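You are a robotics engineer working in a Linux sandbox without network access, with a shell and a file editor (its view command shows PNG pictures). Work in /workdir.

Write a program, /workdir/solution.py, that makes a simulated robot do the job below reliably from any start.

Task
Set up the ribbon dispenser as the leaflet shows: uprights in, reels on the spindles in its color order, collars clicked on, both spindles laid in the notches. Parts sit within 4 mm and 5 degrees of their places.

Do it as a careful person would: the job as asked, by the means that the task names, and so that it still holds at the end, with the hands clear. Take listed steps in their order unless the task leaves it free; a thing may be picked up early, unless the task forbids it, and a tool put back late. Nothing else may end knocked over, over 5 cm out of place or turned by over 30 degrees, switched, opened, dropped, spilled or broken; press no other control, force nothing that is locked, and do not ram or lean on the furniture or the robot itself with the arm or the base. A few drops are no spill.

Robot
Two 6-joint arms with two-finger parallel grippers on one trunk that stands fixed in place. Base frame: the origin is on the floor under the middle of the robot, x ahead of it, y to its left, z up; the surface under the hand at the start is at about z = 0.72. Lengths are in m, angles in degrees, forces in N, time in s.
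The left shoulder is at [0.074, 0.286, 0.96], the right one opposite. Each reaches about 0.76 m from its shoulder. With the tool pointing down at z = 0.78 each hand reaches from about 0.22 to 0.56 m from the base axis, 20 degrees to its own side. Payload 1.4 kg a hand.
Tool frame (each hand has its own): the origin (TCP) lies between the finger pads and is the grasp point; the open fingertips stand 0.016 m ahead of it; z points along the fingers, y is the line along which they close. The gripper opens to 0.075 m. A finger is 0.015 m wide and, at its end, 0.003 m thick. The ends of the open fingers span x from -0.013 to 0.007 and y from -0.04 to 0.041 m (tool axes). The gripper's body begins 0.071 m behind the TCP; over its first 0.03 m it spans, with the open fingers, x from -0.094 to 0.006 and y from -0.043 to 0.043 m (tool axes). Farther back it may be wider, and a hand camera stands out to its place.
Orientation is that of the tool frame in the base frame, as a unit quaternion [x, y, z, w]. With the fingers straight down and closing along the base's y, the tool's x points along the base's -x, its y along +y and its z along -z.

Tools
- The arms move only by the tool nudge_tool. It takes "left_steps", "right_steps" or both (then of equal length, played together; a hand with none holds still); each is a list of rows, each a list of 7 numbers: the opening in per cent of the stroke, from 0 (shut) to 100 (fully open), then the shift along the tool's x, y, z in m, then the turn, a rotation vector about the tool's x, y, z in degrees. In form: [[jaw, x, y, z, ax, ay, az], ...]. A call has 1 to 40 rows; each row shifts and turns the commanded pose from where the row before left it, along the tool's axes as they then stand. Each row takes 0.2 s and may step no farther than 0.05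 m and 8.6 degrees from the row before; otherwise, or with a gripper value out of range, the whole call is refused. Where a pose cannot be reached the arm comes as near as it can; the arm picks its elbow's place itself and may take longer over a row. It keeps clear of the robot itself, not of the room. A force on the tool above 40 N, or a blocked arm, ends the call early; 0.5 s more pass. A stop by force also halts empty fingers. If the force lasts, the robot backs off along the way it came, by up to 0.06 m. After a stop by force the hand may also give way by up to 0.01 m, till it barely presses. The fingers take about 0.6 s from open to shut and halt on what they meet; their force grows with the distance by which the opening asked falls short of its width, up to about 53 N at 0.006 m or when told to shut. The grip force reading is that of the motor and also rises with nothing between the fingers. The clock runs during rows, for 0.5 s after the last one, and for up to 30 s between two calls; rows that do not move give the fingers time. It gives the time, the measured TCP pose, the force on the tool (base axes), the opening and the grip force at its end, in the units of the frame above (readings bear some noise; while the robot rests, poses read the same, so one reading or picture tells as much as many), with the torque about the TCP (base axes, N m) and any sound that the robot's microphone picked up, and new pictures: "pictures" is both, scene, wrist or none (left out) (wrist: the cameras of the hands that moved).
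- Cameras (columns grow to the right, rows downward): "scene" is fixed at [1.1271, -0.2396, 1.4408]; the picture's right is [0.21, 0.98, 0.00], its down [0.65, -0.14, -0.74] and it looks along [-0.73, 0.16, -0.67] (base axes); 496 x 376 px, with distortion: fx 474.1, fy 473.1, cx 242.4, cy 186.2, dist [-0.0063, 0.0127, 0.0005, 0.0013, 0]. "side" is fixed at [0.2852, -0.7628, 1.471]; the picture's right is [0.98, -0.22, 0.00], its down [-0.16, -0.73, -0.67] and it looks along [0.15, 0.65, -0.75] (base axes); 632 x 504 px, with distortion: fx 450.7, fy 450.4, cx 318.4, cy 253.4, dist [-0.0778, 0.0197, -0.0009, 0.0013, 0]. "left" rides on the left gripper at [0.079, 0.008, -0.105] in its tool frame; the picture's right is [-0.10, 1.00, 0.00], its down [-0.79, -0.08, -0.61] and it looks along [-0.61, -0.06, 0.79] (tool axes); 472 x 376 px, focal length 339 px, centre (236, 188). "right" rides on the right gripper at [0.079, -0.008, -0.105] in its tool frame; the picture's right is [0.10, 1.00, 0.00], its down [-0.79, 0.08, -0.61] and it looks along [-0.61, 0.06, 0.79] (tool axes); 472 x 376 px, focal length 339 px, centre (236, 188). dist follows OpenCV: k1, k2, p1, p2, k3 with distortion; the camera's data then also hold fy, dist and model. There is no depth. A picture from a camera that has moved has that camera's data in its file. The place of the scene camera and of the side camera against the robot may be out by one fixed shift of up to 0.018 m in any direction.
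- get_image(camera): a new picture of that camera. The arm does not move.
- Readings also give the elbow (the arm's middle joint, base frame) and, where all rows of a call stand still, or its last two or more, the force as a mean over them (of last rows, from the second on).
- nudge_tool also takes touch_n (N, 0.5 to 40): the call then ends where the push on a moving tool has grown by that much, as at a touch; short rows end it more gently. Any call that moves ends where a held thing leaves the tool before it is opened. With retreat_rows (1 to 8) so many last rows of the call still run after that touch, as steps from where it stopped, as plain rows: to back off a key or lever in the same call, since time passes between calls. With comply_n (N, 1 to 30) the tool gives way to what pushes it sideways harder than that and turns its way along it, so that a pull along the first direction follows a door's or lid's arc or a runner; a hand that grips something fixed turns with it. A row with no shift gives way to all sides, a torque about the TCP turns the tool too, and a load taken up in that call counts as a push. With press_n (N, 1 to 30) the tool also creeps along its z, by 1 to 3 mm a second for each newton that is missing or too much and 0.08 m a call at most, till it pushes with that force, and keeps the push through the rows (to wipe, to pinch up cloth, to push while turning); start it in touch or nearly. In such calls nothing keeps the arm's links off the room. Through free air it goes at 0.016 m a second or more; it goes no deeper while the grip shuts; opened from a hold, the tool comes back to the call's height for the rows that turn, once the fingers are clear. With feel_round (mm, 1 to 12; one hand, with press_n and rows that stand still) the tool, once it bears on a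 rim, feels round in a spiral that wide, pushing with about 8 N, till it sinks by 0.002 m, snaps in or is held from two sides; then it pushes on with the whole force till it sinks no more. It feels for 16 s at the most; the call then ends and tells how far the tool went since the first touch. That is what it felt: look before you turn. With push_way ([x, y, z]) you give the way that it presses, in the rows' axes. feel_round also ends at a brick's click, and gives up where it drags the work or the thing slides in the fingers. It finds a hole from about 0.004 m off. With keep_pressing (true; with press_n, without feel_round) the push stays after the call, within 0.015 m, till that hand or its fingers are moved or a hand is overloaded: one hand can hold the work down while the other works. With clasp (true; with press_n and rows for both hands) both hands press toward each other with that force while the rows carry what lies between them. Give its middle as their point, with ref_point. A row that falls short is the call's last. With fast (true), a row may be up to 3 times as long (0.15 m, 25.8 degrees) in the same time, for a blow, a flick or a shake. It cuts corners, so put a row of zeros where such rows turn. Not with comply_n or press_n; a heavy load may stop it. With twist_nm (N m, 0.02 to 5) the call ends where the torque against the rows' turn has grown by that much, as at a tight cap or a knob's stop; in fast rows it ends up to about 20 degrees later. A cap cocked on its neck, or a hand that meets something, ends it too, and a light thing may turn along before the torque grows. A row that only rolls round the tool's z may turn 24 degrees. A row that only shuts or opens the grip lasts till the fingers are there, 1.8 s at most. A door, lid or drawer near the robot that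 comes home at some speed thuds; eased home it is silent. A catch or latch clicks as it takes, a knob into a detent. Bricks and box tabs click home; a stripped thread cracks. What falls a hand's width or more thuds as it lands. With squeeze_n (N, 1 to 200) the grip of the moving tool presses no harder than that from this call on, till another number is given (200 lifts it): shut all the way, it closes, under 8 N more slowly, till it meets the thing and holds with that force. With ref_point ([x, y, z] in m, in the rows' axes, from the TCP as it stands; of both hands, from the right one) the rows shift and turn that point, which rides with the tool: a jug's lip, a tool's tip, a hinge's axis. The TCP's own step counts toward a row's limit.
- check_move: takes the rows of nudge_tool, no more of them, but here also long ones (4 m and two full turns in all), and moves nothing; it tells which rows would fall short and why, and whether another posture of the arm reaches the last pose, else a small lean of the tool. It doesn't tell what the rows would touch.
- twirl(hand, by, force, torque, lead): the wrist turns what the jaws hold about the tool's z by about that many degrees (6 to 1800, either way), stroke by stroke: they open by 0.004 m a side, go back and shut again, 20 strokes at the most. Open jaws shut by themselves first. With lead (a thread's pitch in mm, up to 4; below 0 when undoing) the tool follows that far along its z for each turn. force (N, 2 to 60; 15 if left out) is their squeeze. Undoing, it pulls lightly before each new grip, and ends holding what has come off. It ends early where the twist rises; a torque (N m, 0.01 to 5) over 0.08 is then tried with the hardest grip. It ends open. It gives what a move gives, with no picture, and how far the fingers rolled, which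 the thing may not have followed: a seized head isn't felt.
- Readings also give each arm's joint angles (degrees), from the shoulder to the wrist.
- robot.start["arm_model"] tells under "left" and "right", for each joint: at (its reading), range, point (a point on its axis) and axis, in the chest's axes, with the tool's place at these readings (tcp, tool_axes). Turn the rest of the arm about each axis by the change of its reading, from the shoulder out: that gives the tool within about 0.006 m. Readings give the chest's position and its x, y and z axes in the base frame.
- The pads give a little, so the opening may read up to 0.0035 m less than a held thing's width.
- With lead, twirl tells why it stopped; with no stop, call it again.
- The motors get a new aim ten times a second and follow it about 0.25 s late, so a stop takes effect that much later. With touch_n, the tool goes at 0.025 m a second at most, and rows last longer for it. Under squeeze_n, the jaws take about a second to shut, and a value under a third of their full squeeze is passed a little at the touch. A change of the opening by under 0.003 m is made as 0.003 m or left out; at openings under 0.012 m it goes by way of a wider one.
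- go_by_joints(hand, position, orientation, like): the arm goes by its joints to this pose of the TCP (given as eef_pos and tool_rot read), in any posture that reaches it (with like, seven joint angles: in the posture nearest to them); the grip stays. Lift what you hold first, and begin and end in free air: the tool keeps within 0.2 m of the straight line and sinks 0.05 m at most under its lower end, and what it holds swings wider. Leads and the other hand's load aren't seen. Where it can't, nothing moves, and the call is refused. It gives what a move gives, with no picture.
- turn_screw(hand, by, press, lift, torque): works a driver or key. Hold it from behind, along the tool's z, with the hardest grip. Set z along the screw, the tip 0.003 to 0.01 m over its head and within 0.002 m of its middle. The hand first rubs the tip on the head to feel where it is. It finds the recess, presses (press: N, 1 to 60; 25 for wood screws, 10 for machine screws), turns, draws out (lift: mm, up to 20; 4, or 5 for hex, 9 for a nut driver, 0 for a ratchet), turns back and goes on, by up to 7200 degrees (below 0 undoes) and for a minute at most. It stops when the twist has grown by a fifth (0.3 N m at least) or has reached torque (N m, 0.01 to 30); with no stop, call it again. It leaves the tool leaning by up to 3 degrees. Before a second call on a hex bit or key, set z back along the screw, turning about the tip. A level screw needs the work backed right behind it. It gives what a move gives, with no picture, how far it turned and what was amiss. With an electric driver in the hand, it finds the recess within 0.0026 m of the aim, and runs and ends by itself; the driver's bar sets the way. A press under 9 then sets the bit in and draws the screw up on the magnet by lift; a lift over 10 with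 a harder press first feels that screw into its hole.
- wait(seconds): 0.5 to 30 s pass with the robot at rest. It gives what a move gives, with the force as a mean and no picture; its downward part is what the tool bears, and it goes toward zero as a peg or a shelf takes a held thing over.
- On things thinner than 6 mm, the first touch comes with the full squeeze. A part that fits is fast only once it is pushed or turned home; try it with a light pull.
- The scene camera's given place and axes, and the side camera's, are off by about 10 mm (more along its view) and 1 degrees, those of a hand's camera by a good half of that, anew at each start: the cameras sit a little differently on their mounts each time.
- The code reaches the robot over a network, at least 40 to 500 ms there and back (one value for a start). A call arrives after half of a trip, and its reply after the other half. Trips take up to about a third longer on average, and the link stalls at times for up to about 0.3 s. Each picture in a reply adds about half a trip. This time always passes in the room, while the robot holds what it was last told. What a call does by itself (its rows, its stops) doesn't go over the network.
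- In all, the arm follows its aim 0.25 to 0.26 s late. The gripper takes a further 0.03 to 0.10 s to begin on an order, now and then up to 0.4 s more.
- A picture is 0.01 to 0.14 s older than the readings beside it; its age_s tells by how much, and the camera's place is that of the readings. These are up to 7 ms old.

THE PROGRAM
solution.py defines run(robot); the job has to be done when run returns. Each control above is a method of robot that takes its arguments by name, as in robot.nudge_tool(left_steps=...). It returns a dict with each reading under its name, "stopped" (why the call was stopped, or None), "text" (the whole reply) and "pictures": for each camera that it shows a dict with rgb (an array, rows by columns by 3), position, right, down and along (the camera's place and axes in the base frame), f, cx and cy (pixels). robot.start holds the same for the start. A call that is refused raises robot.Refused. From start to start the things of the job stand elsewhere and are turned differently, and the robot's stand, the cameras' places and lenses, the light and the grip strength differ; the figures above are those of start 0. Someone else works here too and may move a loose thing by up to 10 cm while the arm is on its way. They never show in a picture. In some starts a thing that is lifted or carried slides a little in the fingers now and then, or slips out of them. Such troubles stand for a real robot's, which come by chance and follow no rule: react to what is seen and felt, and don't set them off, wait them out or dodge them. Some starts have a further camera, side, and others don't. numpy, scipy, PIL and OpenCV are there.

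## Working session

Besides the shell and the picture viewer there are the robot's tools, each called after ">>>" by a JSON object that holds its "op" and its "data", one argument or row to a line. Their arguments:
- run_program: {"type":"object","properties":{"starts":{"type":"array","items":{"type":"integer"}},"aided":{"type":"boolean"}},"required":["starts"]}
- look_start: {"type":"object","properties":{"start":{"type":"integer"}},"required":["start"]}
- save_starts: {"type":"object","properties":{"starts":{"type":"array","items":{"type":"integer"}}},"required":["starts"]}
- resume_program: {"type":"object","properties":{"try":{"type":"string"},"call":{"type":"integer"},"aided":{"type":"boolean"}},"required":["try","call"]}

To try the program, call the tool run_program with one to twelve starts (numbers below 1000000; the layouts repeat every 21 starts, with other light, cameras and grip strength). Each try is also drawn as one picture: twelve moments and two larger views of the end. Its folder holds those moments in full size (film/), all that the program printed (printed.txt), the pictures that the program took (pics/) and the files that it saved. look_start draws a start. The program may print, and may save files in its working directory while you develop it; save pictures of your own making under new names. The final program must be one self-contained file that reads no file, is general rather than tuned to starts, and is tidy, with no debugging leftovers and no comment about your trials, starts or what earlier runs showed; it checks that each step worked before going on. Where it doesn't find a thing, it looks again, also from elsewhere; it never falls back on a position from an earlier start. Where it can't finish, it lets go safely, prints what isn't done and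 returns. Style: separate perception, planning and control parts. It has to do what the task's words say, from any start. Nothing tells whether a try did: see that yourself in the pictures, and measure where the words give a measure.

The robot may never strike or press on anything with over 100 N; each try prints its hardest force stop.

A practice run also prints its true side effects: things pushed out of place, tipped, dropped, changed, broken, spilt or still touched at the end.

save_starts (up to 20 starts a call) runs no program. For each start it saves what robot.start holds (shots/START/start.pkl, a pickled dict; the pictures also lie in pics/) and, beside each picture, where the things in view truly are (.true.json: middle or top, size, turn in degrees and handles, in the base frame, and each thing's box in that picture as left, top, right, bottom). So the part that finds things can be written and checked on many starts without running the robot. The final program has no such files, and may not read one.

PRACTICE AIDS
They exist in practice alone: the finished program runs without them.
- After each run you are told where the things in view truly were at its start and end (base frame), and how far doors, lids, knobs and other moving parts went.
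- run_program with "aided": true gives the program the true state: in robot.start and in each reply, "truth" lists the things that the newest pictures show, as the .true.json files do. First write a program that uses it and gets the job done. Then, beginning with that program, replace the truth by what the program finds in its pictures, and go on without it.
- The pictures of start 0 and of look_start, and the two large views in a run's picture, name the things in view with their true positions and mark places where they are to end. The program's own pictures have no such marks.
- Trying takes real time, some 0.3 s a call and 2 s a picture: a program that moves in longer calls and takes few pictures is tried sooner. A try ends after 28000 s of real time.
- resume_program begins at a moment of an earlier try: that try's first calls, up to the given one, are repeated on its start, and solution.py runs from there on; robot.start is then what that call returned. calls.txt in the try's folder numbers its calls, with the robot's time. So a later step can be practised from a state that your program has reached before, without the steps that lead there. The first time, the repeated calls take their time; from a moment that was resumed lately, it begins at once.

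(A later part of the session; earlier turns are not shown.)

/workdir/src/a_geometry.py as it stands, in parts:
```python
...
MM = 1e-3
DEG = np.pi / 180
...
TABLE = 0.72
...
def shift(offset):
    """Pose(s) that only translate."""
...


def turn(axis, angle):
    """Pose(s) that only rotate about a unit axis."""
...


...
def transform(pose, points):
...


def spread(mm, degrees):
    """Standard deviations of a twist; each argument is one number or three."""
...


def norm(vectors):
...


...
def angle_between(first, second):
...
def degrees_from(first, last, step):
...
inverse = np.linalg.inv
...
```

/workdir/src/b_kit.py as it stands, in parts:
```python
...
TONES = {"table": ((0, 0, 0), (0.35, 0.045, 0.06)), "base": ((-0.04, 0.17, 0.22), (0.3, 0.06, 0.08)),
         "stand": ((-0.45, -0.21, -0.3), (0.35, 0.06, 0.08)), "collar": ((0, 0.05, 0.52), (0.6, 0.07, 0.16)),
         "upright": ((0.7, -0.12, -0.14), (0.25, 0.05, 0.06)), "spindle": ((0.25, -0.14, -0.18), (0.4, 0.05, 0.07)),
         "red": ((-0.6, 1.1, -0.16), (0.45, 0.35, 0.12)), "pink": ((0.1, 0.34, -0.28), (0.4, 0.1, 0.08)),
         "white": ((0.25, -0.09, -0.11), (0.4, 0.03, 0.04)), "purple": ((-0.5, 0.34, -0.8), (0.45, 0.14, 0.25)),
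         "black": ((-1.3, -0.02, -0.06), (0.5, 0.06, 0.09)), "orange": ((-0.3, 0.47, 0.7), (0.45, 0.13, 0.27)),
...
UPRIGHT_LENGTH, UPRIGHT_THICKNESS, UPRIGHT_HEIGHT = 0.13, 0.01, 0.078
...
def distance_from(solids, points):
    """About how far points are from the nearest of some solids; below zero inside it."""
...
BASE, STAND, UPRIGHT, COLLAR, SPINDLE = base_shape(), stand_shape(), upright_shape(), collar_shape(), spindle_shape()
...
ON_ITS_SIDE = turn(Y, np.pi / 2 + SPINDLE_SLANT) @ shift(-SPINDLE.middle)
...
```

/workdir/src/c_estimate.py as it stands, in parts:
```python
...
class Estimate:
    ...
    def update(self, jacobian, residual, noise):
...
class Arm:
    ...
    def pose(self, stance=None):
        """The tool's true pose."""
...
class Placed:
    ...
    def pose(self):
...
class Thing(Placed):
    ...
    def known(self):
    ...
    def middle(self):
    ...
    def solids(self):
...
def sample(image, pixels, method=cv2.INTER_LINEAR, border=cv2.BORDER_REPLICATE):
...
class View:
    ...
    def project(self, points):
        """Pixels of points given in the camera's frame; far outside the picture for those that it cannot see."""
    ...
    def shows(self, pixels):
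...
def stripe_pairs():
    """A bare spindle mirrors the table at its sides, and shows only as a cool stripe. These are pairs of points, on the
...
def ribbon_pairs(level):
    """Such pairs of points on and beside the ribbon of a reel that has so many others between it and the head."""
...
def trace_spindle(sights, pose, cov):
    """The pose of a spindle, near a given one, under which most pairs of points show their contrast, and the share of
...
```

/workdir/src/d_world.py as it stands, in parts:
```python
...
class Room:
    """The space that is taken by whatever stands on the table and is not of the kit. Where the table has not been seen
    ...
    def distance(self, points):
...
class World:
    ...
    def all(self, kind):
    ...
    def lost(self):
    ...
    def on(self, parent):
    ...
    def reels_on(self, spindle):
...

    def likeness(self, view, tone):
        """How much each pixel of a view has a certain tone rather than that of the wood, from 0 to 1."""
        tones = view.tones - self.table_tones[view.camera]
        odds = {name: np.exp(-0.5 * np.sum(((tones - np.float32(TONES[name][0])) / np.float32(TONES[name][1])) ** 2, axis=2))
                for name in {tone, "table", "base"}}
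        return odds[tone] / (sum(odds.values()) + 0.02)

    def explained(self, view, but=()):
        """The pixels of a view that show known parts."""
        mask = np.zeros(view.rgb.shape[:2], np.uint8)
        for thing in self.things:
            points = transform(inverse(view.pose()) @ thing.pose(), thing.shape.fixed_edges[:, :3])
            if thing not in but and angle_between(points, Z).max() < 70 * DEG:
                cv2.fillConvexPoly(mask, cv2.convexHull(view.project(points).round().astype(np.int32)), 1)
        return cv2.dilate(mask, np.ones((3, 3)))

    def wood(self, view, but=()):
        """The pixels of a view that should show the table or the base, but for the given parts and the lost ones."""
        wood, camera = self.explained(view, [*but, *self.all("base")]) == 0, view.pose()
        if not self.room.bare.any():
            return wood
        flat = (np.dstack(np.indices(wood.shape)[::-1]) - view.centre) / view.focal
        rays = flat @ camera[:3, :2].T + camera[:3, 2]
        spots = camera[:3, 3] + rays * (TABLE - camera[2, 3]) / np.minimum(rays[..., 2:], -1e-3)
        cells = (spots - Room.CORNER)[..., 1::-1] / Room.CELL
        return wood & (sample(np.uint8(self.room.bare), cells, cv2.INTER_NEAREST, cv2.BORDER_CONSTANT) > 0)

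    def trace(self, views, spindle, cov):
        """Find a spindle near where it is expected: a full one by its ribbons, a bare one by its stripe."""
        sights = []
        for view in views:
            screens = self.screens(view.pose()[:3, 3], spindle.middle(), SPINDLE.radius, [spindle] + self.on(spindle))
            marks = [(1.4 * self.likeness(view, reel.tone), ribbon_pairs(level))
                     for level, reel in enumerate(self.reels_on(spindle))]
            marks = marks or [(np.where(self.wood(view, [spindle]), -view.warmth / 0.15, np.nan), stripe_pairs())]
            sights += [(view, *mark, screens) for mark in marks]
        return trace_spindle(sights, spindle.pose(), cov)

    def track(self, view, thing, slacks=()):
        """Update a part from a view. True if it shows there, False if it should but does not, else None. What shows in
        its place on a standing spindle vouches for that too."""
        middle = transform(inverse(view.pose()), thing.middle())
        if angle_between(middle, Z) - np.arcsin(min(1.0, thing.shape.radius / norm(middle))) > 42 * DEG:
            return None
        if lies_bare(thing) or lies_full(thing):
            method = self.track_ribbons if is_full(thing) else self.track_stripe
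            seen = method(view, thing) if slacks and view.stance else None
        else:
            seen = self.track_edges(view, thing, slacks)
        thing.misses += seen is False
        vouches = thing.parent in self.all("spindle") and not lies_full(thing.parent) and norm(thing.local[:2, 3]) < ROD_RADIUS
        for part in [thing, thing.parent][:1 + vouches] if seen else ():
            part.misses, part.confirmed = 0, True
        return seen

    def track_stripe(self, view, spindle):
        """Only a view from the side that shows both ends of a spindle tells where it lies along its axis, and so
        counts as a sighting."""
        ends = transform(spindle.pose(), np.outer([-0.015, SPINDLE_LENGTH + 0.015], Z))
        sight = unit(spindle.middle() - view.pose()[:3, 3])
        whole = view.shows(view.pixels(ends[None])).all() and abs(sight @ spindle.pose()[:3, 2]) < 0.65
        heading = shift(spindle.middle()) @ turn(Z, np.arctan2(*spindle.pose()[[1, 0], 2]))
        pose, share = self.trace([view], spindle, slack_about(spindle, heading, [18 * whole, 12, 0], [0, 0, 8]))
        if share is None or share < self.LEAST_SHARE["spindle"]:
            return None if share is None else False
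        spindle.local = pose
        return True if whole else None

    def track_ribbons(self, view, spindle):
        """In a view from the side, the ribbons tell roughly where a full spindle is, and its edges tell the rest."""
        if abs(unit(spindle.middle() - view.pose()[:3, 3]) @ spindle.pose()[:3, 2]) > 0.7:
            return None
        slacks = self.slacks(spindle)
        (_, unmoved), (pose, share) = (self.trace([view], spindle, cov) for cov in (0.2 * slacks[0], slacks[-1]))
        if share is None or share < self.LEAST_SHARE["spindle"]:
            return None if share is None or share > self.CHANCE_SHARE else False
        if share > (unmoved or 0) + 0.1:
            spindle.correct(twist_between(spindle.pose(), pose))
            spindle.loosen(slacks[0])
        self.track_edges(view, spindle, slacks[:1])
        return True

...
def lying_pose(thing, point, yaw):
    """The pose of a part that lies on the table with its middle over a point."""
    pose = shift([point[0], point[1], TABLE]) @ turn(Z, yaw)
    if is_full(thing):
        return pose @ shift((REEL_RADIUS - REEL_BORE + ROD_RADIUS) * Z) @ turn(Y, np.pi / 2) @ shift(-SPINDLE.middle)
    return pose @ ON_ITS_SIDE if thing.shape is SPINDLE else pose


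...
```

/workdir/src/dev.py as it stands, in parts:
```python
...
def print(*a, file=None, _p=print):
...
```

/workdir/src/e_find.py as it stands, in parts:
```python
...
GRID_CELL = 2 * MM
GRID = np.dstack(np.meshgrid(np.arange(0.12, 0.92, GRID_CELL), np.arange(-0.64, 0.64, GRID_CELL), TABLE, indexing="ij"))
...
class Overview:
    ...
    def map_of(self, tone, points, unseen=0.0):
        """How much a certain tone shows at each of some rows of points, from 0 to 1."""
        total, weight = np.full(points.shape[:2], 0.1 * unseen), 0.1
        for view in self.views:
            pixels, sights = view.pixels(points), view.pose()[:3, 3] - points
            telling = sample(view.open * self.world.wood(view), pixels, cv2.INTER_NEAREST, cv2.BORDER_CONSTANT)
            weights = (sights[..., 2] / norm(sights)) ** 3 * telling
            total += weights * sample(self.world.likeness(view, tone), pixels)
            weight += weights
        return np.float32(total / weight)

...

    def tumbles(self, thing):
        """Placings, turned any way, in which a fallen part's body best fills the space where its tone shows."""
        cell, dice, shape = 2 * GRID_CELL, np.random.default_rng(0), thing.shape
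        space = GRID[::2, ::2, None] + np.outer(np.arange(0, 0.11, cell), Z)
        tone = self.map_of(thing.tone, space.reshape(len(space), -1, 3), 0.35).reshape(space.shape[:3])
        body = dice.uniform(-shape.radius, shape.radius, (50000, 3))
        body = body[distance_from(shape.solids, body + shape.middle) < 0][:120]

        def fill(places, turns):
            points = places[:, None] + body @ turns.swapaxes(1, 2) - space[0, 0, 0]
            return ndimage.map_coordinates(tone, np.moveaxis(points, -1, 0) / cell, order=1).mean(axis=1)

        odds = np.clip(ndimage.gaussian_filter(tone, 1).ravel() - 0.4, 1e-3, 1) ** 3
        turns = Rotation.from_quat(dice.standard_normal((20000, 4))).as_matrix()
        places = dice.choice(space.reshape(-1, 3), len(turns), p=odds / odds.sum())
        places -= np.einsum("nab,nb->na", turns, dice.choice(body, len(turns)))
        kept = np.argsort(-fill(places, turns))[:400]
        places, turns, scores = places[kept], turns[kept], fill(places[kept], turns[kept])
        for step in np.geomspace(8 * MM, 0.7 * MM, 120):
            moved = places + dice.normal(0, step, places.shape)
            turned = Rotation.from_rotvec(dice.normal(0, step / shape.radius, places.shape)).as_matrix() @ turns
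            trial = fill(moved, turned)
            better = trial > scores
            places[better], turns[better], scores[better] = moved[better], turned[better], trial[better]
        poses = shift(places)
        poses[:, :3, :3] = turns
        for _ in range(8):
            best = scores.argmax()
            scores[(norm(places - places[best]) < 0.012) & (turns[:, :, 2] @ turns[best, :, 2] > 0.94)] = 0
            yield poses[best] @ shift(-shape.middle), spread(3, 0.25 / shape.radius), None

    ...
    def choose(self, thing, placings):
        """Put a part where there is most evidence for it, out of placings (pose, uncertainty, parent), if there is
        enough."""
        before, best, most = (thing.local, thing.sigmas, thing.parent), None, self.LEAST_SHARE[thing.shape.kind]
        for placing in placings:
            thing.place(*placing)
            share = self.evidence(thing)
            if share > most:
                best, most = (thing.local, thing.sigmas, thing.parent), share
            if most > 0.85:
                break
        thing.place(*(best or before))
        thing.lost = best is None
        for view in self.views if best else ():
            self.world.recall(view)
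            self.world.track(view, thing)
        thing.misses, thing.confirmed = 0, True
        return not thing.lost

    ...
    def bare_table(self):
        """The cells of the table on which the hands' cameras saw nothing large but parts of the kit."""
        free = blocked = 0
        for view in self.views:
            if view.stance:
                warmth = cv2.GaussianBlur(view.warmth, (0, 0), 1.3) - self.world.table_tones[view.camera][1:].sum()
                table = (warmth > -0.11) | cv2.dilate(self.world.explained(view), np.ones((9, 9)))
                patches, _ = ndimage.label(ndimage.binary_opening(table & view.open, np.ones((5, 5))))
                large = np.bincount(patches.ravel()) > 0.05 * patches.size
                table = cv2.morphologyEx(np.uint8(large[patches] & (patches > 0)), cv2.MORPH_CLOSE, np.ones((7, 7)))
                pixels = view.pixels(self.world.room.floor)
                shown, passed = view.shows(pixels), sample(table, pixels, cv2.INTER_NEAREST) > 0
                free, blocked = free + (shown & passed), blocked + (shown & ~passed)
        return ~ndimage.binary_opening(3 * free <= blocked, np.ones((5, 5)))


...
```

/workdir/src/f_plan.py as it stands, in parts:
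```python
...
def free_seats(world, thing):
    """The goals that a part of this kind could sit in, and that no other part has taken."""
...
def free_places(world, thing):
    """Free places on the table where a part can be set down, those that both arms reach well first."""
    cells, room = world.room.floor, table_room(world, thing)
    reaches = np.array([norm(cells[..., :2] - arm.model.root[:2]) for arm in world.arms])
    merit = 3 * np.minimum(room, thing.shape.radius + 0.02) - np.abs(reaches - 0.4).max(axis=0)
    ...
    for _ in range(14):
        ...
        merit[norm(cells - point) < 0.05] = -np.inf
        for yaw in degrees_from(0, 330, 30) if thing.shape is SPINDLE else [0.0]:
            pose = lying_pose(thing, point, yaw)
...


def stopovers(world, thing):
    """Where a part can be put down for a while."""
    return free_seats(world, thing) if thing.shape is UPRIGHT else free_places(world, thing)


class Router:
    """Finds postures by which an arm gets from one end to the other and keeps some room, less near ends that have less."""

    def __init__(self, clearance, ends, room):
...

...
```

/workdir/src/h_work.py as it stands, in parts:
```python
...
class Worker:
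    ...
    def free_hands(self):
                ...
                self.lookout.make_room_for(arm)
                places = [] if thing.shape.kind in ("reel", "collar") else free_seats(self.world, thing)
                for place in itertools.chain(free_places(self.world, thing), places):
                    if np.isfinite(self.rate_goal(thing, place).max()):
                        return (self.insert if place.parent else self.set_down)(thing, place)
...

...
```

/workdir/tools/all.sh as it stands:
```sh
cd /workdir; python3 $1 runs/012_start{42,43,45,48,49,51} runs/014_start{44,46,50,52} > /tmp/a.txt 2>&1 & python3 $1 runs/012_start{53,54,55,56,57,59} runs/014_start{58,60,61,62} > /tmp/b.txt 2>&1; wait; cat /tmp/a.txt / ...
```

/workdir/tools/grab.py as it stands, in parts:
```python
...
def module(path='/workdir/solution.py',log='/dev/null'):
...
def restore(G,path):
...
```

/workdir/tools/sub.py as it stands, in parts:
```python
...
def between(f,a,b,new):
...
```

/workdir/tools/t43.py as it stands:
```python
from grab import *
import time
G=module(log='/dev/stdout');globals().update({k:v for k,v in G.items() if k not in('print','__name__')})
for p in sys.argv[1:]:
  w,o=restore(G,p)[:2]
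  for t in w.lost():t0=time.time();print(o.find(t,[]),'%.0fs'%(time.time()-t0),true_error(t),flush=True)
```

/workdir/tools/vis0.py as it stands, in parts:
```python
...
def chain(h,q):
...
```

```bash
cd /workdir && sed -n 1,45p src/d_world.py && ./ed <<'E'
sub('e','''        tone = self.map_of(thing.tone, space.reshape(len(space), -1, 3), 0.35).reshape(space.shape[:3])
''','''        tone = self.map_of(thing.tone, space.reshape(len(space), -1, 3), 0.35).reshape(space.shape[:3])
        tone *= self.world.room.distance(space) > 0.025
''')
E
python3 tools/t43.py /tmp/g/fall99.pkl 2>&1 | tail -22
```

```text
# ======================================================================================================================
# Perception: what is known of the room
# ======================================================================================================================

class Room:
    """The space that is taken by whatever stands on the table and is not of the kit. Where the table has not been seen
    to be bare, the space over it counts as taken up to the height TALLEST. The work area is that in which the kit was
    laid out."""

    CELL, TALLEST, NEAREST_EDGE, FARTHEST_EDGE = 0.01, 0.29, 0.24, 0.35
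    CORNER = np.array([-0.1, -0.85, TABLE])
    CELLS = (115, 171, 50)

    def __init__(self):
        self.points = self.CORNER + self.CELL * np.stack(np.indices(self.CELLS, np.float32), axis=-1)
        self.floor = self.points[:, :, 0]
        self.work_area = np.zeros(self.CELLS[:2], np.uint8)
        self.set_bare(np.zeros(self.CELLS[:2], bool))

    def set_bare(self, bare, base=None):
        """Take in where the table is bare. What is as wide as a leaflet behind the base is the kit's, and leans back."""
        ahead, aside = self.floor[..., 0], self.floor[0, :, 1]
        edge = np.where(bare, ahead, np.inf).min(axis=0)
        covered = ~bare & (ahead > np.where(edge < self.FARTHEST_EDGE, edge, 0).clip(min=self.NEAREST_EDGE))
        heights = covered * self.TALLEST
        if base is not None:
            fronts = ndimage.grey_opening(np.where(covered & (ahead > base[0]), ahead, 2).min(axis=0), 25)
            behind = np.abs(aside - base[1]).argmin()
            runs, _ = ndimage.label(np.abs(fronts - fronts[behind]) < 0.035)
            leaflet = runs == runs[behind]
            if abs(leaflet.sum() * self.CELL - LEAFLET_WIDTH) < 0.07:
                heights[:, leaflet] = np.clip((ahead - fronts + self.CELL) * LEAFLET_SLOPE, 0, self.TALLEST)[:, leaflet]
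        taken = self.points[..., 2] - TABLE + 1e-6 < heights[..., None]
        depth = np.where(taken, 0.5 - ndimage.distance_transform_edt(taken), ndimage.distance_transform_edt(~taken) - 0.5)
        self.bare, self.distances = bare & (heights == 0), depth * self.CELL

    def set_work_area(self, points):
        cells = np.rint((points - self.CORNER)[:, 1::-1] / self.CELL).astype(np.int32)
        cv2.fillConvexPoly(self.work_area, cv2.convexHull(cells), 1)

    def distance(self, points):
        cells = np.moveaxis((points - self.CORNER) / self.CELL, -1, 0)
        return ndimage.map_coordinates(self.distances, cells, order=1, mode="nearest")


2465 solution.py
  EVID spindle [828.  248.  730.9] 0.00 
  EVID spindle [429.3 269.9 779.2] 0.86 
True 4s 
```

```bash
cd /workdir && cat > tools/t44.py <<'E'
from grab import *
import time
G=module(log='/dev/stdout');globals().update({k:v for k,v in G.items() if k not in('print','__name__')})
w,o=restore(G,sys.argv[1])[:2]
t=w.lost()[0];print(t.last_seen,len(o.views),[ (x['name'],np.round(np.array(x['centre'])*1e3),x['tilt']) for x in G['SPY'].truth or [] if 'spind' in x['name'] or 'upr' in x['name']])
print([(x.name,np.round(x.middle()*1e3)) for x in w.things if x.shape.kind not in('reel',)])
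ims=[]
for v in o.views[:4]:
    a=v.rgb.copy();l=w.likeness(v,t.tone);m=w.wood(v)&(v.open>0)
    b=np.dstack([l*255]*3).astype(np.uint8);b[~m]=(b[~m]*0.3+[0,0,90]).astype(np.uint8)
    ims.append(np.vstack([a.astype(np.uint8),b]))
cv2.imwrite('/workdir/v/a.jpg',np.hstack(ims)[...,::-1])
E
python3 tools/t44.py /tmp/g/fall99.pkl
```

```text
[0.4 0.2 0.8] 4 [('notched upright', array([563.,  -2., 765.]), 0), ('notched upright', array([396.,  13., 765.]), 0), ('ribbon spindle', array([453., 303., 757.]), 94), ('ribbon spindle', array([460., 138., 731.]), 94), ('spindle collar', array([337., 131., 726.]), 0)]
[('base', array([470.,   2., 731.])), ('stand', array([417., 246., 733.])), ('stand', array([538., 241., 733.])), ('upright', array([388.,  11., 765.])), ('upright', array([554.,  -7., 765.])), ('collar', array([ 534., -127.,  726.])), ('collar', array([328., 129., 726.])), ('spindle', array([450., 136., 731.])), ('rack', array([304., 278., 740.]))]
```

View /workdir/v/a.jpg

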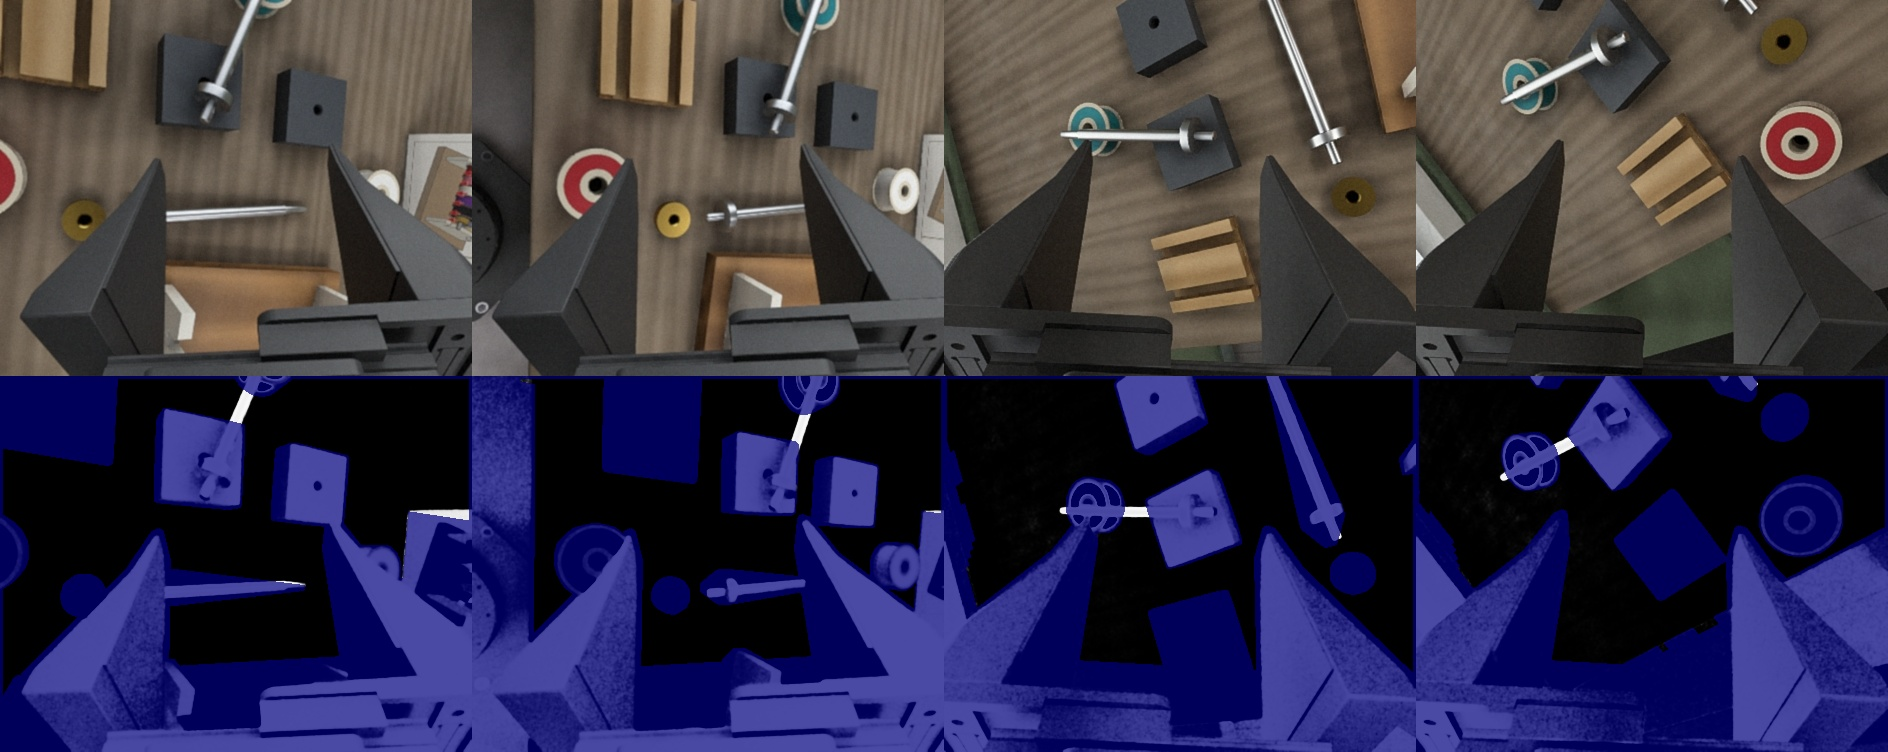

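```bash
cd /workdir && grep -n "^class \|^def " src/c_estimate.py && sed -n '/^class Thing/,/^class View/p' src/c_estimate.py && sed -n '/^def stripe_pairs/,$p' src/c_estimate.py && grep -n "self.tones\|self.warmth" src/c_estimate.py
```

```text
5:class Estimate:
39:class Stance:
51:class Arm:
129:class Placed:
158:class Thing(Placed):
193:def given_pose(picture):
199:def sample(image, pixels, method=cv2.INTER_LINEAR, border=cv2.BORDER_REPLICATE):
204:class View:
281:def hidden(eye, points, solids):
293:class EdgeFit:
391:def stripe_pairs():
402:def ribbon_pairs(level):
412:def trace_spindle(sights, pose, cov):
438:class Fingers:
454:def find_mount(arm, views):
class Thing(Placed):
    """A part of the kit. It is lost while its place is not known; misses counts the views in a row that should have
    shown it and did not; it is confirmed once a view has shown it where it was last put."""

    def __init__(self, estimate, name, shape):
        super().__init__(estimate, np.eye(4), spread(1, 1))
        self.name, self.tone, self.shape, self.grips, self.grip = name, name.split()[0], shape, shape.grips, None
        self.lost, self.misses, self.confirmed, self.last_seen = True, 0, False, None

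    def place(self, local, sigmas, parent=None):
        super().place(local, sigmas, parent)
        self.lost, self.misses, self.confirmed = False, 0, False

    def lose(self):
        self.place(self.pose(), self.sigmas)
        self.lost, self.last_seen = True, self.middle()

    def known(self):
        return not self.lost and (not isinstance(self.parent, Thing) or self.parent.known())

    def middle(self):
        return transform(self.pose(), self.shape.middle)

    def solids(self):
        return self.shape.solids @ inverse(self.pose())


# ======================================================================================================================
# Perception: pictures, and fitting a shape's edges to them
# ======================================================================================================================

# Brightness and two colour differences, from red, green and blue.
OPPONENTS = np.array([[0.33, 0.8, -0.45], [0.34, 0.0, 0.9], [0.33, -0.8, -0.45]], np.float32)


def given_pose(picture):
    pose = shift(picture["position"])
    pose[:3, :3] = Rotation.from_matrix(np.c_[picture["right"], picture["down"], picture["along"]]).as_matrix()
    return pose


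def sample(image, pixels, method=cv2.INTER_LINEAR, border=cv2.BORDER_REPLICATE):
    pixels = np.clip(pixels, -1e4, 1e4).astype(np.float32)
    return cv2.remap(image, pixels[..., 0], pixels[..., 1], method, borderMode=border)


class View:
def stripe_pairs():
    """A bare spindle mirrors the table at its sides, and shows only as a cool stripe. These are pairs of points, on the
    stripe and beside it; each point is given across the line of sight, toward the eye and along the spindle."""
    head, tip = STUB_LENGTH + HEAD_HEIGHT / 2, SPINDLE_LENGTH
    pairs = [[[0, 0, z], [side * 0.009, 0, z]] for z in np.linspace(ROD_START + 0.012, tip - 0.006, 20) for side in (-1, 1)]
    pairs += 3 * [[[side * 0.009, 0, head], [side * 0.022, 0, head]] for side in (-1, 1)]
    pairs += [np.outer([end - way * gap, end + way * gap], Z)
              for end, way in ((0, -1), (tip, 1)) for gap in (0.003, 0.005, 0.008)]
    return np.array(pairs)


def ribbon_pairs(level):
    """Such pairs of points on and beside the ribbon of a reel that has so many others between it and the head."""
    middle, pairs = (ROD_START + (level + 0.5) * (REEL_HEIGHT + 0.4 * MM)) * Z, []
    for side, gap, place in itertools.product((-1, 1), (0, 3 * MM), (-1, 0, 1)):
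        outward, rim = unit(0.8 * place * X + Y), middle + side * REEL_HEIGHT / 2 * Z
        pairs.append([middle + side * (RIBBON_RADIUS + way * (gap + 2 * MM)) * X + place * 7 * MM * Z for way in (-1, 1)])
        pairs.append([rim + RIBBON_RADIUS * outward - side * (gap + 6 * MM) * Z, rim + REEL_RADIUS * outward + side * gap * Z])
    return np.array(pairs)


def trace_spindle(sights, pose, cov):
    """The pose of a spindle, near a given one, under which most pairs of points show their contrast, and the share of
    those that do; None if too few are in view. A sight is a view, an image of it, pairs and the solids that may hide them."""
    def points(view, pairs, steps):
        across, toward, along = pairs.reshape(-1, 3).T[..., None]
        axes = unit((Z + np.cross(steps[:, 3:], Z)) @ pose[:3, :3].T)[:, None]
        line = transform(pose, steps[:, :3])[:, None] + axes * along
        aside = unit(np.cross(axes, line - view.pose()[:3, 3]))
        return line + across * aside + toward * np.cross(axes, aside)

    free = [~hidden(view.pose()[:3, 3], points(view, pairs, np.zeros((1, 6)))[0, ::2], screens)
            for view, _, pairs, screens in sights]
    mean, scatter, stiffness, dice = np.zeros(6), cov, np.linalg.pinv(cov, 1e-9), np.random.default_rng(0)
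    for _ in range(7):
        steps, found, amount = dice.multivariate_normal(mean, scatter, 600, check_valid="ignore"), 0.0, 0.0
        for (view, image, pairs, _), unhidden in zip(sights, free):
            pixels = view.pixels(points(view, pairs, steps))
            values = np.where(view.shows(pixels), sample(image, pixels), np.nan)
            contrasts = np.clip(values[:, ::2] - values[:, 1::2] - 0.2, 0, 1)[:, unhidden]
            found, amount = found + np.nansum(contrasts, axis=1), amount + np.isfinite(contrasts).sum(axis=1)
        shares = found / (amount + 5)
        best = np.argsort(0.004 * np.sum(steps @ stiffness * steps, axis=1) - shares)[:40]
        mean, scatter = steps[best].mean(axis=0), 1.2 * np.cov(steps[best].T) + 0.05 * scatter
    return pose @ from_twist(mean), shares[best].mean() if amount[best].mean() > 20 else None


class Fingers:
    """The outline of a gripper's fingers at some opening, as a shape to fit."""

    solids = ()

    def __init__(self, opening):
        self.outlines = [(FINGER_OUTLINE + opening / 2 * Y) * [1, sign, 1] for sign in (1, -1)]

    def edges(self, _):
        edges = []
        for corners, outside in zip(self.outlines, (Y, -Y)):
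            for start, end, brighter in zip(corners, corners[1:], (outside, outside, Z, -outside, -outside)):
                edges.append(line_edge(0.92 * start + 0.08 * end, 0.08 * start + 0.92 * end, brighter))
        return np.concatenate(edges)


def find_mount(arm, views):
    """Find where a hand's camera truly sits, from the fingers in its pictures."""
    for view in views:
        view.open = view.clear
    tool = inverse(arm.mount)
    lever = adjoint(arm.mount)
    cov = lever @ np.diag(spread([4.5, 4.5, 8], 0.45) ** 2) @ lever.T
    fits = [EdgeFit(view, Fingers(view.stance.opening), tool, cov) for view in views]
    start = max(fits, key=lambda fit: fit.share).pose
    fits = [EdgeFit(view, Fingers(view.stance.opening), start, 0.05 * cov) for view in views]
    fits = [fit for fit in fits if fit.share > 0.5]
    information = sum(fit.information for fit in fits) + inverse(cov)
    pull = sum(fit.information @ twist_between(start, fit.pose) for fit in fits) + inverse(cov) @ twist_between(start, tool)
    arm.mount = inverse(start @ from_twist(np.linalg.solve(information, pull)))
    for view in views:
        view.mask_fingers()


213:        self.tones, self.warmth = np.dstack([logs.mean(axis=2), -np.diff(logs)]), logs[..., 0] - logs[..., 2]
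```

```bash
cd /workdir && ./ed <<'E'
between('d','    def likeness(self','    def track(self','''    def likeness(self, view, tone):
        """How much each pixel of a view has a certain tone rather than that of the wood or a stand, from 0 to 1."""
        tones = view.tones - self.table_tones[view.camera]
        odds = {name: np.exp(-0.5 * np.sum(((tones - np.float32(TONES[name][0])) / np.float32(TONES[name][1])) ** 2, axis=2))
                for name in {tone, "table", "base", "stand"}}
        if tone != "stand":
            odds["stand"] *= self.covered(view, self.all("stand"))
        return odds[tone] / (sum(odds.values()) + 0.02)

    def covered(self, view, things, but=()):
        """The pixels of a view that show some parts, as far as their places are known."""
        mask = np.zeros(view.rgb.shape[:2], np.uint8)
        for thing in things:
            points = transform(inverse(view.pose()) @ thing.pose(), thing.shape.fixed_edges[:, :3])
            if thing.known() and thing not in but and angle_between(points, Z).max() < 70 * DEG:
                cv2.fillConvexPoly(mask, cv2.convexHull(view.project(points).round().astype(np.int32)), 1)
        return cv2.dilate(mask, np.ones((3, 3)))

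    def backdrops(self, view, but=()):
        """The pixels of a view that should show the wood of the table or the base, and those that should show a stand,
        but for the given parts and the lost ones."""
        camera, stands = view.pose(), self.covered(view, self.all("stand"))
        free = self.covered(view, self.things, [*but, *self.all("base"), *self.all("stand")]) == 0
        flat = (np.dstack(np.indices(free.shape)[::-1]) - view.centre) / view.focal
        rays = flat @ camera[:3, :2].T + camera[:3, 2]
        spots = camera[:3, 3] + rays * (TABLE - camera[2, 3]) / np.minimum(rays[..., 2:], -1e-3)
        bare = sample(np.uint8(self.room.bare | ~self.room.bare.any()), (spots - Room.CORNER)[..., 1::-1] / Room.CELL,
                      cv2.INTER_NEAREST, cv2.BORDER_CONSTANT)
        return free & (bare > stands), free & (cv2.erode(stands, np.ones((7, 7))) > 0)

    def trace(self, views, spindle, cov):
        """Find a spindle near where it is expected: a full one by its ribbons, a bare one by its stripe, which is
        cooler than the wood and brighter than a stand."""
        sights = []
        for view in views:
            screens = self.screens(view.pose()[:3, 3], spindle.middle(), SPINDLE.radius, [spindle] + self.on(spindle))
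            marks = [(1.4 * self.likeness(view, reel.tone), ribbon_pairs(level))
                     for level, reel in enumerate(self.reels_on(spindle))]
            marks = marks or [(np.where(backdrop, image, np.nan), stripe_pairs()) for backdrop, image
                              in zip(self.backdrops(view, [spindle]), (-view.warmth / 0.15, view.tones[..., 0] / 0.7))]
            sights += [(view, *mark, screens) for mark in marks]
        return trace_spindle(sights, spindle.pose(), cov)

''')
sub('e','''            telling = sample(view.open * self.world.wood(view), pixels, cv2.INTER_NEAREST, cv2.BORDER_CONSTANT)
''','''            telling = sample(view.open * np.any(self.world.backdrops(view), axis=0), pixels, cv2.INTER_NEAREST,
                             cv2.BORDER_CONSTANT)
''')
sub('e','cv2.dilate(self.world.explained(view), np.ones((9, 9)))','cv2.dilate(self.world.covered(view, self.world.things), np.ones((9, 9)))')
E
cat ed | head -30; python3 tools/t43.py /tmp/g/fall99.pkl /tmp/g/fall89.pkl 2>&1 | tail -22
```

```text
2471 solution.py
#!/bin/bash
cd /workdir; (echo "import sys;sys.path.insert(0,'tools');from sub import *"; cat) | python3 - && ./build.sh
  EVID spindle [453.3 264.4 733. ] 0.28 
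  EVID spindle [427.  231.9 732.4] 0.16 
  EVID spindle [437.9 278.8 763.1] 0.76 err[-15.1 -24.2   6.1] tilt94/117
  EVID spindle [443.6 290.2 755.5] 0.78 err[ -9.4 -12.8  -1.5] tilt94/112
  EVID spindle [432.8 269.4 769. ] 0.72 
  EVID spindle [418.5 242.8 782.5] 0.64 
  EVID spindle [433.6 263.3 753.9] 0.72 
  EVID spindle [448.  296.8 750.7] 0.84 err[-5.  -6.2 -6.3] tilt94/105
  EVID spindle [435.6 276.3 768.2] 0.75 err[-17.4 -26.7  11.2] tilt94/60
  EVID spindle [446.8 300.9 760.9] 0.90 err[-6.2 -2.1  3.9] tilt94/95
True 12s err[-6.2 -2.1  3.9] tilt94/95
  EVID upright [734. 284. 765.] 0.38 
  EVID upright [758. 288. 765.] 0.53 
  EVID upright [714. 282. 765.] 0.34 
  EVID upright [694. 278. 765.] 0.25 
  EVID upright [460. 292. 765.] 0.24 
  EVID upright [507.9 308.7 749.7] 0.89 err[-17.1   0.7   6.7] tilt59/48
    see upright True 0.90(5.0) n254 moved [ 3.7 -2.6 -6.6] 11.3d err[-13.4  -1.9   0.1] tilt59/59
    see upright True 0.91(1.0) n212 moved [ 0.3  0.1 -0. ] 0.3d err[-13.1  -1.8   0.1] tilt59/59
    see upright True 0.90(1.1) n134 moved [0.2 0.1 0.1] 0.2d err[-12.9  -1.7   0.2] tilt59/60
    see upright True 0.88(1.3) n203 moved [ 0.1 -0.1  0. ] 0.1d err[-12.8  -1.8   0.3] tilt59/60
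True 3s err[-12.8  -1.8   0.3] tilt59/60
```

```bash
cd /workdir && ./ed <<'E'
sub('c','''        steps, found, amount = dice.multivariate_normal(mean, scatter, 600, check_valid="ignore"), 0.0, 0.0
''','''        steps, found, amount, telling = dice.multivariate_normal(mean, scatter, 600, check_valid="ignore"), 0.0, 0, 0
''')
between('c','            values = np.where(view.shows(pixels), sample(image, pixels), np.nan)','        shares = found / (amount + 5)','''            values, shown = np.atleast_3d(sample(image, pixels)), view.shows(pixels)
            contrasts = np.clip(np.fmax.reduce(values[:, ::2] - values[:, 1::2], axis=2) - 0.2, 0, 1)
            shown = shown[:, ::2] & shown[:, 1::2] & unhidden
            found += np.sum(np.nan_to_num(contrasts, nan=UNTOLD) * shown, axis=1)
            amount, telling = amount + shown.sum(axis=1), telling + np.sum(shown & np.isfinite(contrasts), axis=1)
''')
sub('c','if amount[best].mean() > 20 else None','if telling[best].mean() > 20 else None')
sub('c','''def stripe_pairs():''','''# What a spot counts for where a picture cannot tell whether a part is there.
UNTOLD = 0.35


def stripe_pairs():''')
between('d','            marks = marks or [(np.where(backdrop','            sights += ','''            if not marks:
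                images = np.dstack([-view.warmth / 0.15, view.tones[..., 0] / 0.7])
                marks = [(np.where(np.dstack(self.backdrops(view, [spindle])), images, np.nan), stripe_pairs())]
''')
sub('d','''            return None if share is None else False
        spindle.local = pose''','''            return None if share is None or share > self.CHANCE_SHARE else False
        spindle.local = pose''')
sub('e','space.reshape(len(space), -1, 3), 0.35)','space.reshape(len(space), -1, 3), UNTOLD)')
sub('e','''        tone *= self.world.room.distance(space) > 0.025
''','''        tone *= self.world.room.distance(space) > 0.025
        for other in self.world.things:
            near = norm(space - other.middle()) < other.shape.radius
            tone[near] *= distance_from(other.solids(), space[near]) > -2 * MM
''')
sub('e','spread(3, 0.25 / shape.radius), None','spread([3, 3, 12 if shape is SPINDLE else 3], 0.3 / shape.radius), None')
E
python3 tools/t43.py /tmp/g/fall99.pkl /tmp/g/fall89.pkl 2>&1 | tail -22
```

```text
2481 solution.py
  EVID spindle [453.9 264.7 732.5] 0.31 
  EVID spindle [427.  231.8 732.3] 0.21 
  EVID spindle [433.7 271.4 759.6] 0.61 err[-19.3 -31.6   2.6] tilt94/118
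  EVID spindle [424.6 254.7 774.8] 0.57 
  EVID spindle [436.4 275.6 753.6] 0.64 err[-16.6 -27.4  -3.4] tilt94/117
  EVID spindle [446.3 301.5 760.1] 0.65 err[-6.7 -1.5  3.1] tilt94/95
  EVID spindle [435.2 274.2 762.7] 0.59 err[-17.8 -28.8   5.7] tilt94/65
  EVID spindle [431.6 266.7 765.9] 0.57 
  EVID spindle [445.6 300.9 761.5] 0.64 err[-7.4 -2.1  4.5] tilt94/95
  EVID spindle [445.3 291.9 751.5] 0.65 err[ -7.7 -11.1  -5.5] tilt94/76
True 11s err[-6.7 -1.5  3.1] tilt94/95
  EVID upright [734. 284. 765.] 0.38 
  EVID upright [758. 288. 765.] 0.53 
  EVID upright [714. 282. 765.] 0.34 
  EVID upright [694. 278. 765.] 0.25 
  EVID upright [460. 292. 765.] 0.24 
  EVID upright [508.6 307.3 749.9] 0.89 err[-16.4  -0.7   6.9] tilt59/45
    see upright True 0.90(5.2) n254 moved [ 3.  -0.9 -7.3] 14.2d err[-13.5  -1.6  -0.4] tilt59/59
    see upright True 0.91(1.1) n212 moved [0.3 0.  0.1] 0.4d err[-13.1  -1.6  -0.3] tilt59/59
    see upright True 0.90(1.1) n134 moved [0.2 0.1 0.2] 0.3d err[-13.   -1.5  -0.1] tilt59/60
    see upright True 0.88(1.2) n203 moved [ 0.1 -0.1  0.1] 0.1d err[-12.9  -1.6   0.1] tilt59/60
True 4s err[-12.9  -1.6   0.1] tilt59/60
```

```bash
cd /workdir && ./ed <<'E'
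between('e','    def tumbles(self','        body = dice.uniform','''    def tumbles(self, thing):
        """Placings, turned any way, in which a fallen part's body best fills the space where its tone shows, and lies
        low without reaching into the table or another part."""
        cell, dice, shape = 2 * GRID_CELL, np.random.default_rng(0), thing.shape
        space = GRID[::2, ::2, None] + np.outer(np.arange(-cell, 0.11, cell), Z)
        tone = self.map_of(thing.tone, space.reshape(len(space), -1, 3), UNTOLD).reshape(space.shape[:3])
        tone *= self.world.room.distance(space) > 0.025
        tone[..., 0] = -4
        for other in self.world.things:
            near = norm(space - other.middle()) < other.shape.radius
            tone[near] = np.where(distance_from(other.solids(), space[near]) > -3 * MM, tone[near], -4)
''')
sub('e','''            return ndimage.map_coordinates(tone, np.moveaxis(points, -1, 0) / cell, order=1).mean(axis=1)
''','''            tones = ndimage.map_coordinates(tone, np.moveaxis(points, -1, 0) / cell, order=1, mode="nearest")
            return tones.mean(axis=1) - 2 * (places[:, 2] - TABLE)
''')
sub('e','> 0.94)] = 0','> 0.94)] = -np.inf')
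sub('e','spread([3, 3, 12 if shape is SPINDLE else 3], 0.3 / shape.radius), None','spread([2, 2, 10], 2) if shape is SPINDLE else spread(3, 5), None')
E
python3 tools/t43.py /tmp/g/fall99.pkl /tmp/g/fall89.pkl 2>&1 | tail -22
```

```text
2484 solution.py
  EVID spindle [453.9 264.7 732.5] 0.31 
  EVID spindle [427.  231.8 732.3] 0.21 
  EVID spindle [448.1 303.7 755.1] 0.64 err[-4.9  0.7 -1.9] tilt94/93
  EVID spindle [428.2 261.3 765.7] 0.59 
  EVID spindle [447.8 303.9 754.8] 0.64 err[-5.2  0.9 -2.2] tilt94/93
  EVID spindle [434.7 273.  762.3] 0.60 err[-18.3 -30.    5.3] tilt94/116
  EVID spindle [434.7 272.3 755.9] 0.58 err[-18.3 -30.7  -1.1] tilt94/62
  EVID spindle [445.5 297.6 755.1] 0.65 err[-7.5 -5.4 -1.9] tilt94/84
  EVID spindle [419.5 242.9 777.7] 0.54 
  EVID spindle [424.3 253.9 773.6] 0.56 
True 10s err[-7.5 -5.4 -1.9] tilt94/84
  EVID upright [734. 284. 765.] 0.38 
  EVID upright [758. 288. 765.] 0.53 
  EVID upright [714. 282. 765.] 0.34 
  EVID upright [694. 278. 765.] 0.25 
  EVID upright [460. 292. 765.] 0.24 
  EVID upright [508.7 308.3 748.3] 0.89 err[-16.3   0.3   5.3] tilt59/46
    see upright True 0.90(4.5) n254 moved [ 3.1 -2.  -5.9] 13.3d err[-13.2  -1.7  -0.7] tilt59/59
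    see upright True 0.91(1.0) n212 moved [0.3 0.  0.2] 0.3d err[-12.9  -1.6  -0.5] tilt59/59
    see upright True 0.90(1.1) n134 moved [0.2 0.1 0.2] 0.2d err[-12.8  -1.5  -0.3] tilt59/60
    see upright True 0.88(1.2) n203 moved [ 0.1 -0.1  0.2] 0.1d err[-12.7  -1.7  -0.1] tilt59/60
True 4s err[-12.7  -1.7  -0.1] tilt59/60
```

```bash
cd /workdir && ./ed <<'E'
sub('e','''            if share > most:
''','''            if share > most + 0.03 * (best is not None):
''')
sub('e','''"""Put a part where there is most evidence for it, out of placings (pose, uncertainty, parent), if there is
        enough."""''','''"""Put a part where there is most evidence for it, if there is enough, out of placings (pose, uncertainty,
        parent) of which the likelier come first."""''')
sub('d','''    return pose @ ON_ITS_SIDE if thing.shape is SPINDLE else pose
''','''    if thing.shape is UPRIGHT:
        return pose @ shift(UPRIGHT_THICKNESS / 2 * Z) @ turn(X, np.pi / 2) @ shift(-UPRIGHT.middle)
    return pose @ ON_ITS_SIDE if thing.shape is SPINDLE else pose
''')
sub('f','''degrees_from(0, 330, 30) if thing.shape is SPINDLE else [0.0]''','''degrees_from(0, 330, 30) if thing.shape in (SPINDLE, UPRIGHT) else [0.0]''')
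between('f','def stopovers(','class Router','''def stopovers(world, thing):
    """Where a part can be put down for a while, the better places first."""
    seats = free_seats(world, thing) if thing.shape in (SPINDLE, UPRIGHT) else []
    places = free_places(world, thing)
    return itertools.chain(seats, places) if thing.shape is UPRIGHT else itertools.chain(places, seats)


''')
sub('h','''                places = [] if thing.shape.kind in ("reel", "collar") else free_seats(self.world, thing)
                for place in itertools.chain(free_places(self.world, thing), places):
''','''                for place in stopovers(self.world, thing):
''')
E
sed -i 's#runs/014_start{58,60,61,62}#runs/014_start{58,60,61,62} runs/019_start89#' tools/all.sh; time bash tools/all.sh tools/ideal.py
```

```text
2487 solution.py
42: Stopped, because the spindle cannot be brought to its place. Not done: uprights in; reels on the spindles; collars clicked on; spindles laid in the notches.
43: Stopped, because the spindle cannot be brought to its place. Not done: reels on the spindles; collars clicked on; spindles laid in the notches.
45: Stopped, because the spindle cannot be brought to its place. Not done: uprights in; reels on the spindles; collars clicked on; spindles laid in the notches.
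48: Stopped, because the spindle does not come to sit in its place. Not done: reels on the spindles; collars clicked on; spindles laid in the notches.
49: Stopped, because cannot find the spindle. Not done: uprights in; reels on the spindles; collars clicked on; spindles laid in the notches.
51: Stopped, because a collar does not click. Not done: collars clicked on; spindles laid in the notches.
44: Stopped, because the spindle cannot be brought to its place. Not done: reels on the spindles; collars clicked on; spindles laid in the notches.
46: Stopped, because the left arm finds no free way. Not done: reels on the spindles; collars clicked on; spindles laid in the notches.
Could not withdraw, because the left arm finds no free way.
50: Stopped, because the spindle cannot be brought to its place. Not done: reels on the spindles; collars clicked on; spindles laid in the notches.
52: Stopped, because the spindle cannot be brought to its place. Not done: reels on the spindles; collars clicked on; spindles laid in the notches.
53: Stopped, because the upright cannot be brought to its place. Not done: uprights in; reels on the spindles; collars clicked on; spindles laid in the notches.
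54: Stopped, because the spindle cannot be brought to its place. Not done: uprights in; reels on the spindles; collars clicked on; spindles laid in the notches.
55: Stopped, because the spindle cannot be brought to its place. Not done: reels on the spindles; collars clicked on; spindles laid in the notches.
56: Stopped, because the upright cannot be brought to its place. Not done: uprights in; reels on the spindles; collars clicked on; spindles laid in the notches.
57: Stopped, because the spindle cannot be brought to its place. Not done: reels on the spindles; collars clicked on; spindles laid in the notches.
59: Stopped, because a collar does not click. Not done: collars clicked on; spindles laid in the notches.
58: Stopped, because the spindle cannot be brought to its place. Not done: uprights in; reels on the spindles; collars clicked on; spindles laid in the notches.
60: Stopped, because the spindle cannot be brought to its place. Not done: reels on the spindles; collars clicked on; spindles laid in the notches.
61: Stopped, because the spindle cannot be brought to its place. Not done: reels on the spindles; collars clicked on; spindles laid in the notches.
62: Stopped, because the spindle cannot be brought to its place. Not done: reels on the spindles; collars clicked on; spindles laid in the notches.
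89: Stopped, because a collar does not click. Not done: collars clicked on; spindles laid in the notches.
real	7m10.050s
user	13m47.996s
sys	0m8.011s
```

```bash
cd /workdir && for n in 42 49 53; do grep "EVID \(spindle\|upright\)" /tmp/fk/dev$n.txt | head -16; echo; done; cat tools/fake.py | head -60
```

```text
  EVID upright [ 497.2 -154.8  765. ] 0.21 
  EVID upright [497.1  12.2 765. ] 0.35 
  EVID upright [400. 268. 765.] 0.85 err[-4. -2.  0.] tilt0/0
  EVID upright [440. 286. 765.] 0.79 err[-4. -1.  0.] tilt0/0
  EVID upright [386. 302. 765.] 0.53 err[-18.  32.   0.] tilt0/0
  EVID upright [454. 252. 765.] 0.52 err[ 10. -35.   0.] tilt0/0
  EVID upright [414. 234. 765.] 0.54 err[ 10. -36.   0.] tilt0/0
  EVID upright [ 497.1 -155.   765. ] 0.22 
  EVID upright [496.9  12.  765. ] 0.34 
  EVID upright [440. 286. 765.] 0.79 err[-4. -1.  0.] tilt0/0
  EVID upright [426. 318. 765.] 0.46 err[-18.  31.   0.] tilt0/0
  EVID upright [452. 254. 765.] 0.52 err[  8. -33.   0.] tilt0/0
  EVID upright [162. -22. 765.] 0.00 
  EVID upright [338.  68. 765.] 0.35 
  EVID spindle [421.  143.4 821.4] 0.20 
  EVID spindle [420.9 143.5 821.4] 0.19 

  EVID upright [ 589.3 -113.2  765. ] 0.34 
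  EVID upright [601.1  53.4 765. ] 0.30 
  EVID upright [338. 230. 765.] 0.89 err[-1. -1.  0.] tilt0/0
  EVID upright [ 589.3 -113.2  765. ] 0.34 
  EVID upright [601.   53.4 765. ] 0.30 
  EVID upright [294. 234. 765.] 0.89 err[-1. -2.  0.] tilt0/0
  EVID spindle [423.5 193.1 821.4] 0.10 
  EVID spindle [543.7 193.  821.4] 0.09 
  EVID spindle [584.7 123.5 730.4] 0.96 err[-0.3 -1.5 -0.6] tilt94/94
  EVID spindle [423.5 193.1 821.4] 0.12 
  EVID spindle [543.7 193.  821.4] 0.09 
  EVID spindle [237.4 201.2 727.8] 0.50 err[ 1.4  0.2 -3.2] tilt94/94
  EVID spindle [238.1 223.2 729.6] 0.46 err[ 2.1 22.2 -1.4] tilt94/93
  EVID spindle [238.1 250.1 728.5] 0.45 
  EVID spindle [ 216.3 -372.4  719.5] 0.47 
  EVID spindle [ 216.5 -350.   720.9] 0.48 

  EVID upright [ 477.8 -100.6  765. ] 0.24 
  EVID upright [484.8  66.2 765. ] 0.28 
  EVID upright [232. 210. 765.] 0.87 err[ 3. -1.  0.] tilt0/0
  EVID upright [ 477.5 -100.6  765. ] 0.24 
  EVID upright [485.   66.2 765. ] 0.31 
  EVID upright [276. 206. 765.] 0.86 err[3. 0. 0.] tilt0/0
  EVID spindle [377.2 144.  821.4] 0.05 
  EVID spindle [377.1 144.1 821.4] 0.05 
  EVID spindle [531.9 228.1 730.8] 0.98 err[ 5.9 -0.9 -0.2] tilt94/96
  EVID spindle [377.2 144.  821.4] 0.05 
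  EVID spindle [377.1 144.1 821.4] 0.05 
  EVID spindle [605.7  29.4 737.9] 0.89 err[ 5.7 -2.6 -3.1] tilt86/91

"""fake.py RUN [N]: runs solution.py on recorded replies (first N), then on ideal kinematics with blank pictures"""
import os;os.environ['OPENBLAS_NUM_THREADS']='1'
import sys,pickle,cv2,numpy as np,runpy
from scipy.spatial.transform import Rotation
def calls(run,decode=True):
    f=open(run+'/calls.pkl','rb')
    while 1:
        try:n,k,r=pickle.load(f)
        except Exception:return
        if decode:
            for p in r['pictures'].values():p['rgb']=cv2.imdecode(p['rgb'],1)
        yield n,k,r
class End(BaseException):pass
class Fake:
    class Refused(Exception):pass
    def __init__(s,run,G,n=1e9,stop=False):
        s.it=calls(run);s.start=next(s.it)[2];s.last=dict(s.start);s.G=G;s.left=n;s.stop=stop
        s.cmd={h:G['Stance'](h,s.start,0).tool for h in G['HANDS']};s.k={h:G['Kinematics'](h,s.start) for h in G['HANDS']}
    def __getattr__(s,name):
        def call(**k):
            G=s.G;hs=[h for h in G['HANDS'] if h+'_steps' in k]
            for h in hs:
                for r in k[h+'_steps']:
                    assert np.linalg.norm(r[1:4])<=.05 and np.linalg.norm(r[4:])<=8.6 and 0<=r[0]<=100,r
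                    s.cmd[h]=s.cmd[h]@G['from_twist'](np.r_[r[1:4],np.radians(r[4:])])
            s.left-=1;c=next(s.it,None) if s.left>=0 else None
            if c and c[0]==name and set(c[1])==set(k) and c[1].get('pictures')==k.get('pictures') and c[1].get('camera')==k.get('camera'): s.last.update(c[2]);return c[2]
            if s.left>=0: G['log']('=== REPLAY ENDS')
            if s.stop: raise End
            s.left=-1;r=dict(s.last,stopped=None,text='',pictures={})
            for h in hs:
                T=s.cmd[h];r[h+'_eef_pos']=list(T[:3,3]);r[h+'_tool_rot']=list(Rotation.from_matrix(T[:3,:3]).as_quat());r[h+'_joint angles']=list(np.insert(np.degrees(s.k[h].solve(T)),2,0))
                j=k[h+'_steps'][-1][0]
                if j>0:r[h+'_width']=j*.00075
                elif 'squeeze_n' in k:r[h+'_width']=max(0,r[h+'_width']-.018)
            for c in hs if k.get('pictures')=='wrist' else [k['camera']] if 'camera' in k else []: r['pictures'][c]=dict(s.start['pictures'][c],rgb=s.start['pictures'][c]['rgb']*int(G['SPY'].n<12))
            s.last=r;return r
        return call
def load():
    os.makedirs('/tmp/fk',exist_ok=True);os.chdir('/tmp/fk');G={'__name__':'sol'};exec(compile(open('/workdir/solution.py').read(),'/workdir/solution.py','exec'),G);return G
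if __name__=='__main__':
    run=os.path.abspath(sys.argv[1]);G=load();f=Fake(run,G,int(sys.argv[2]) if len(sys.argv)>2 else 1e9,bool(os.environ.get('STOP')))
    try:G['run'](f)
    except End:pass
```

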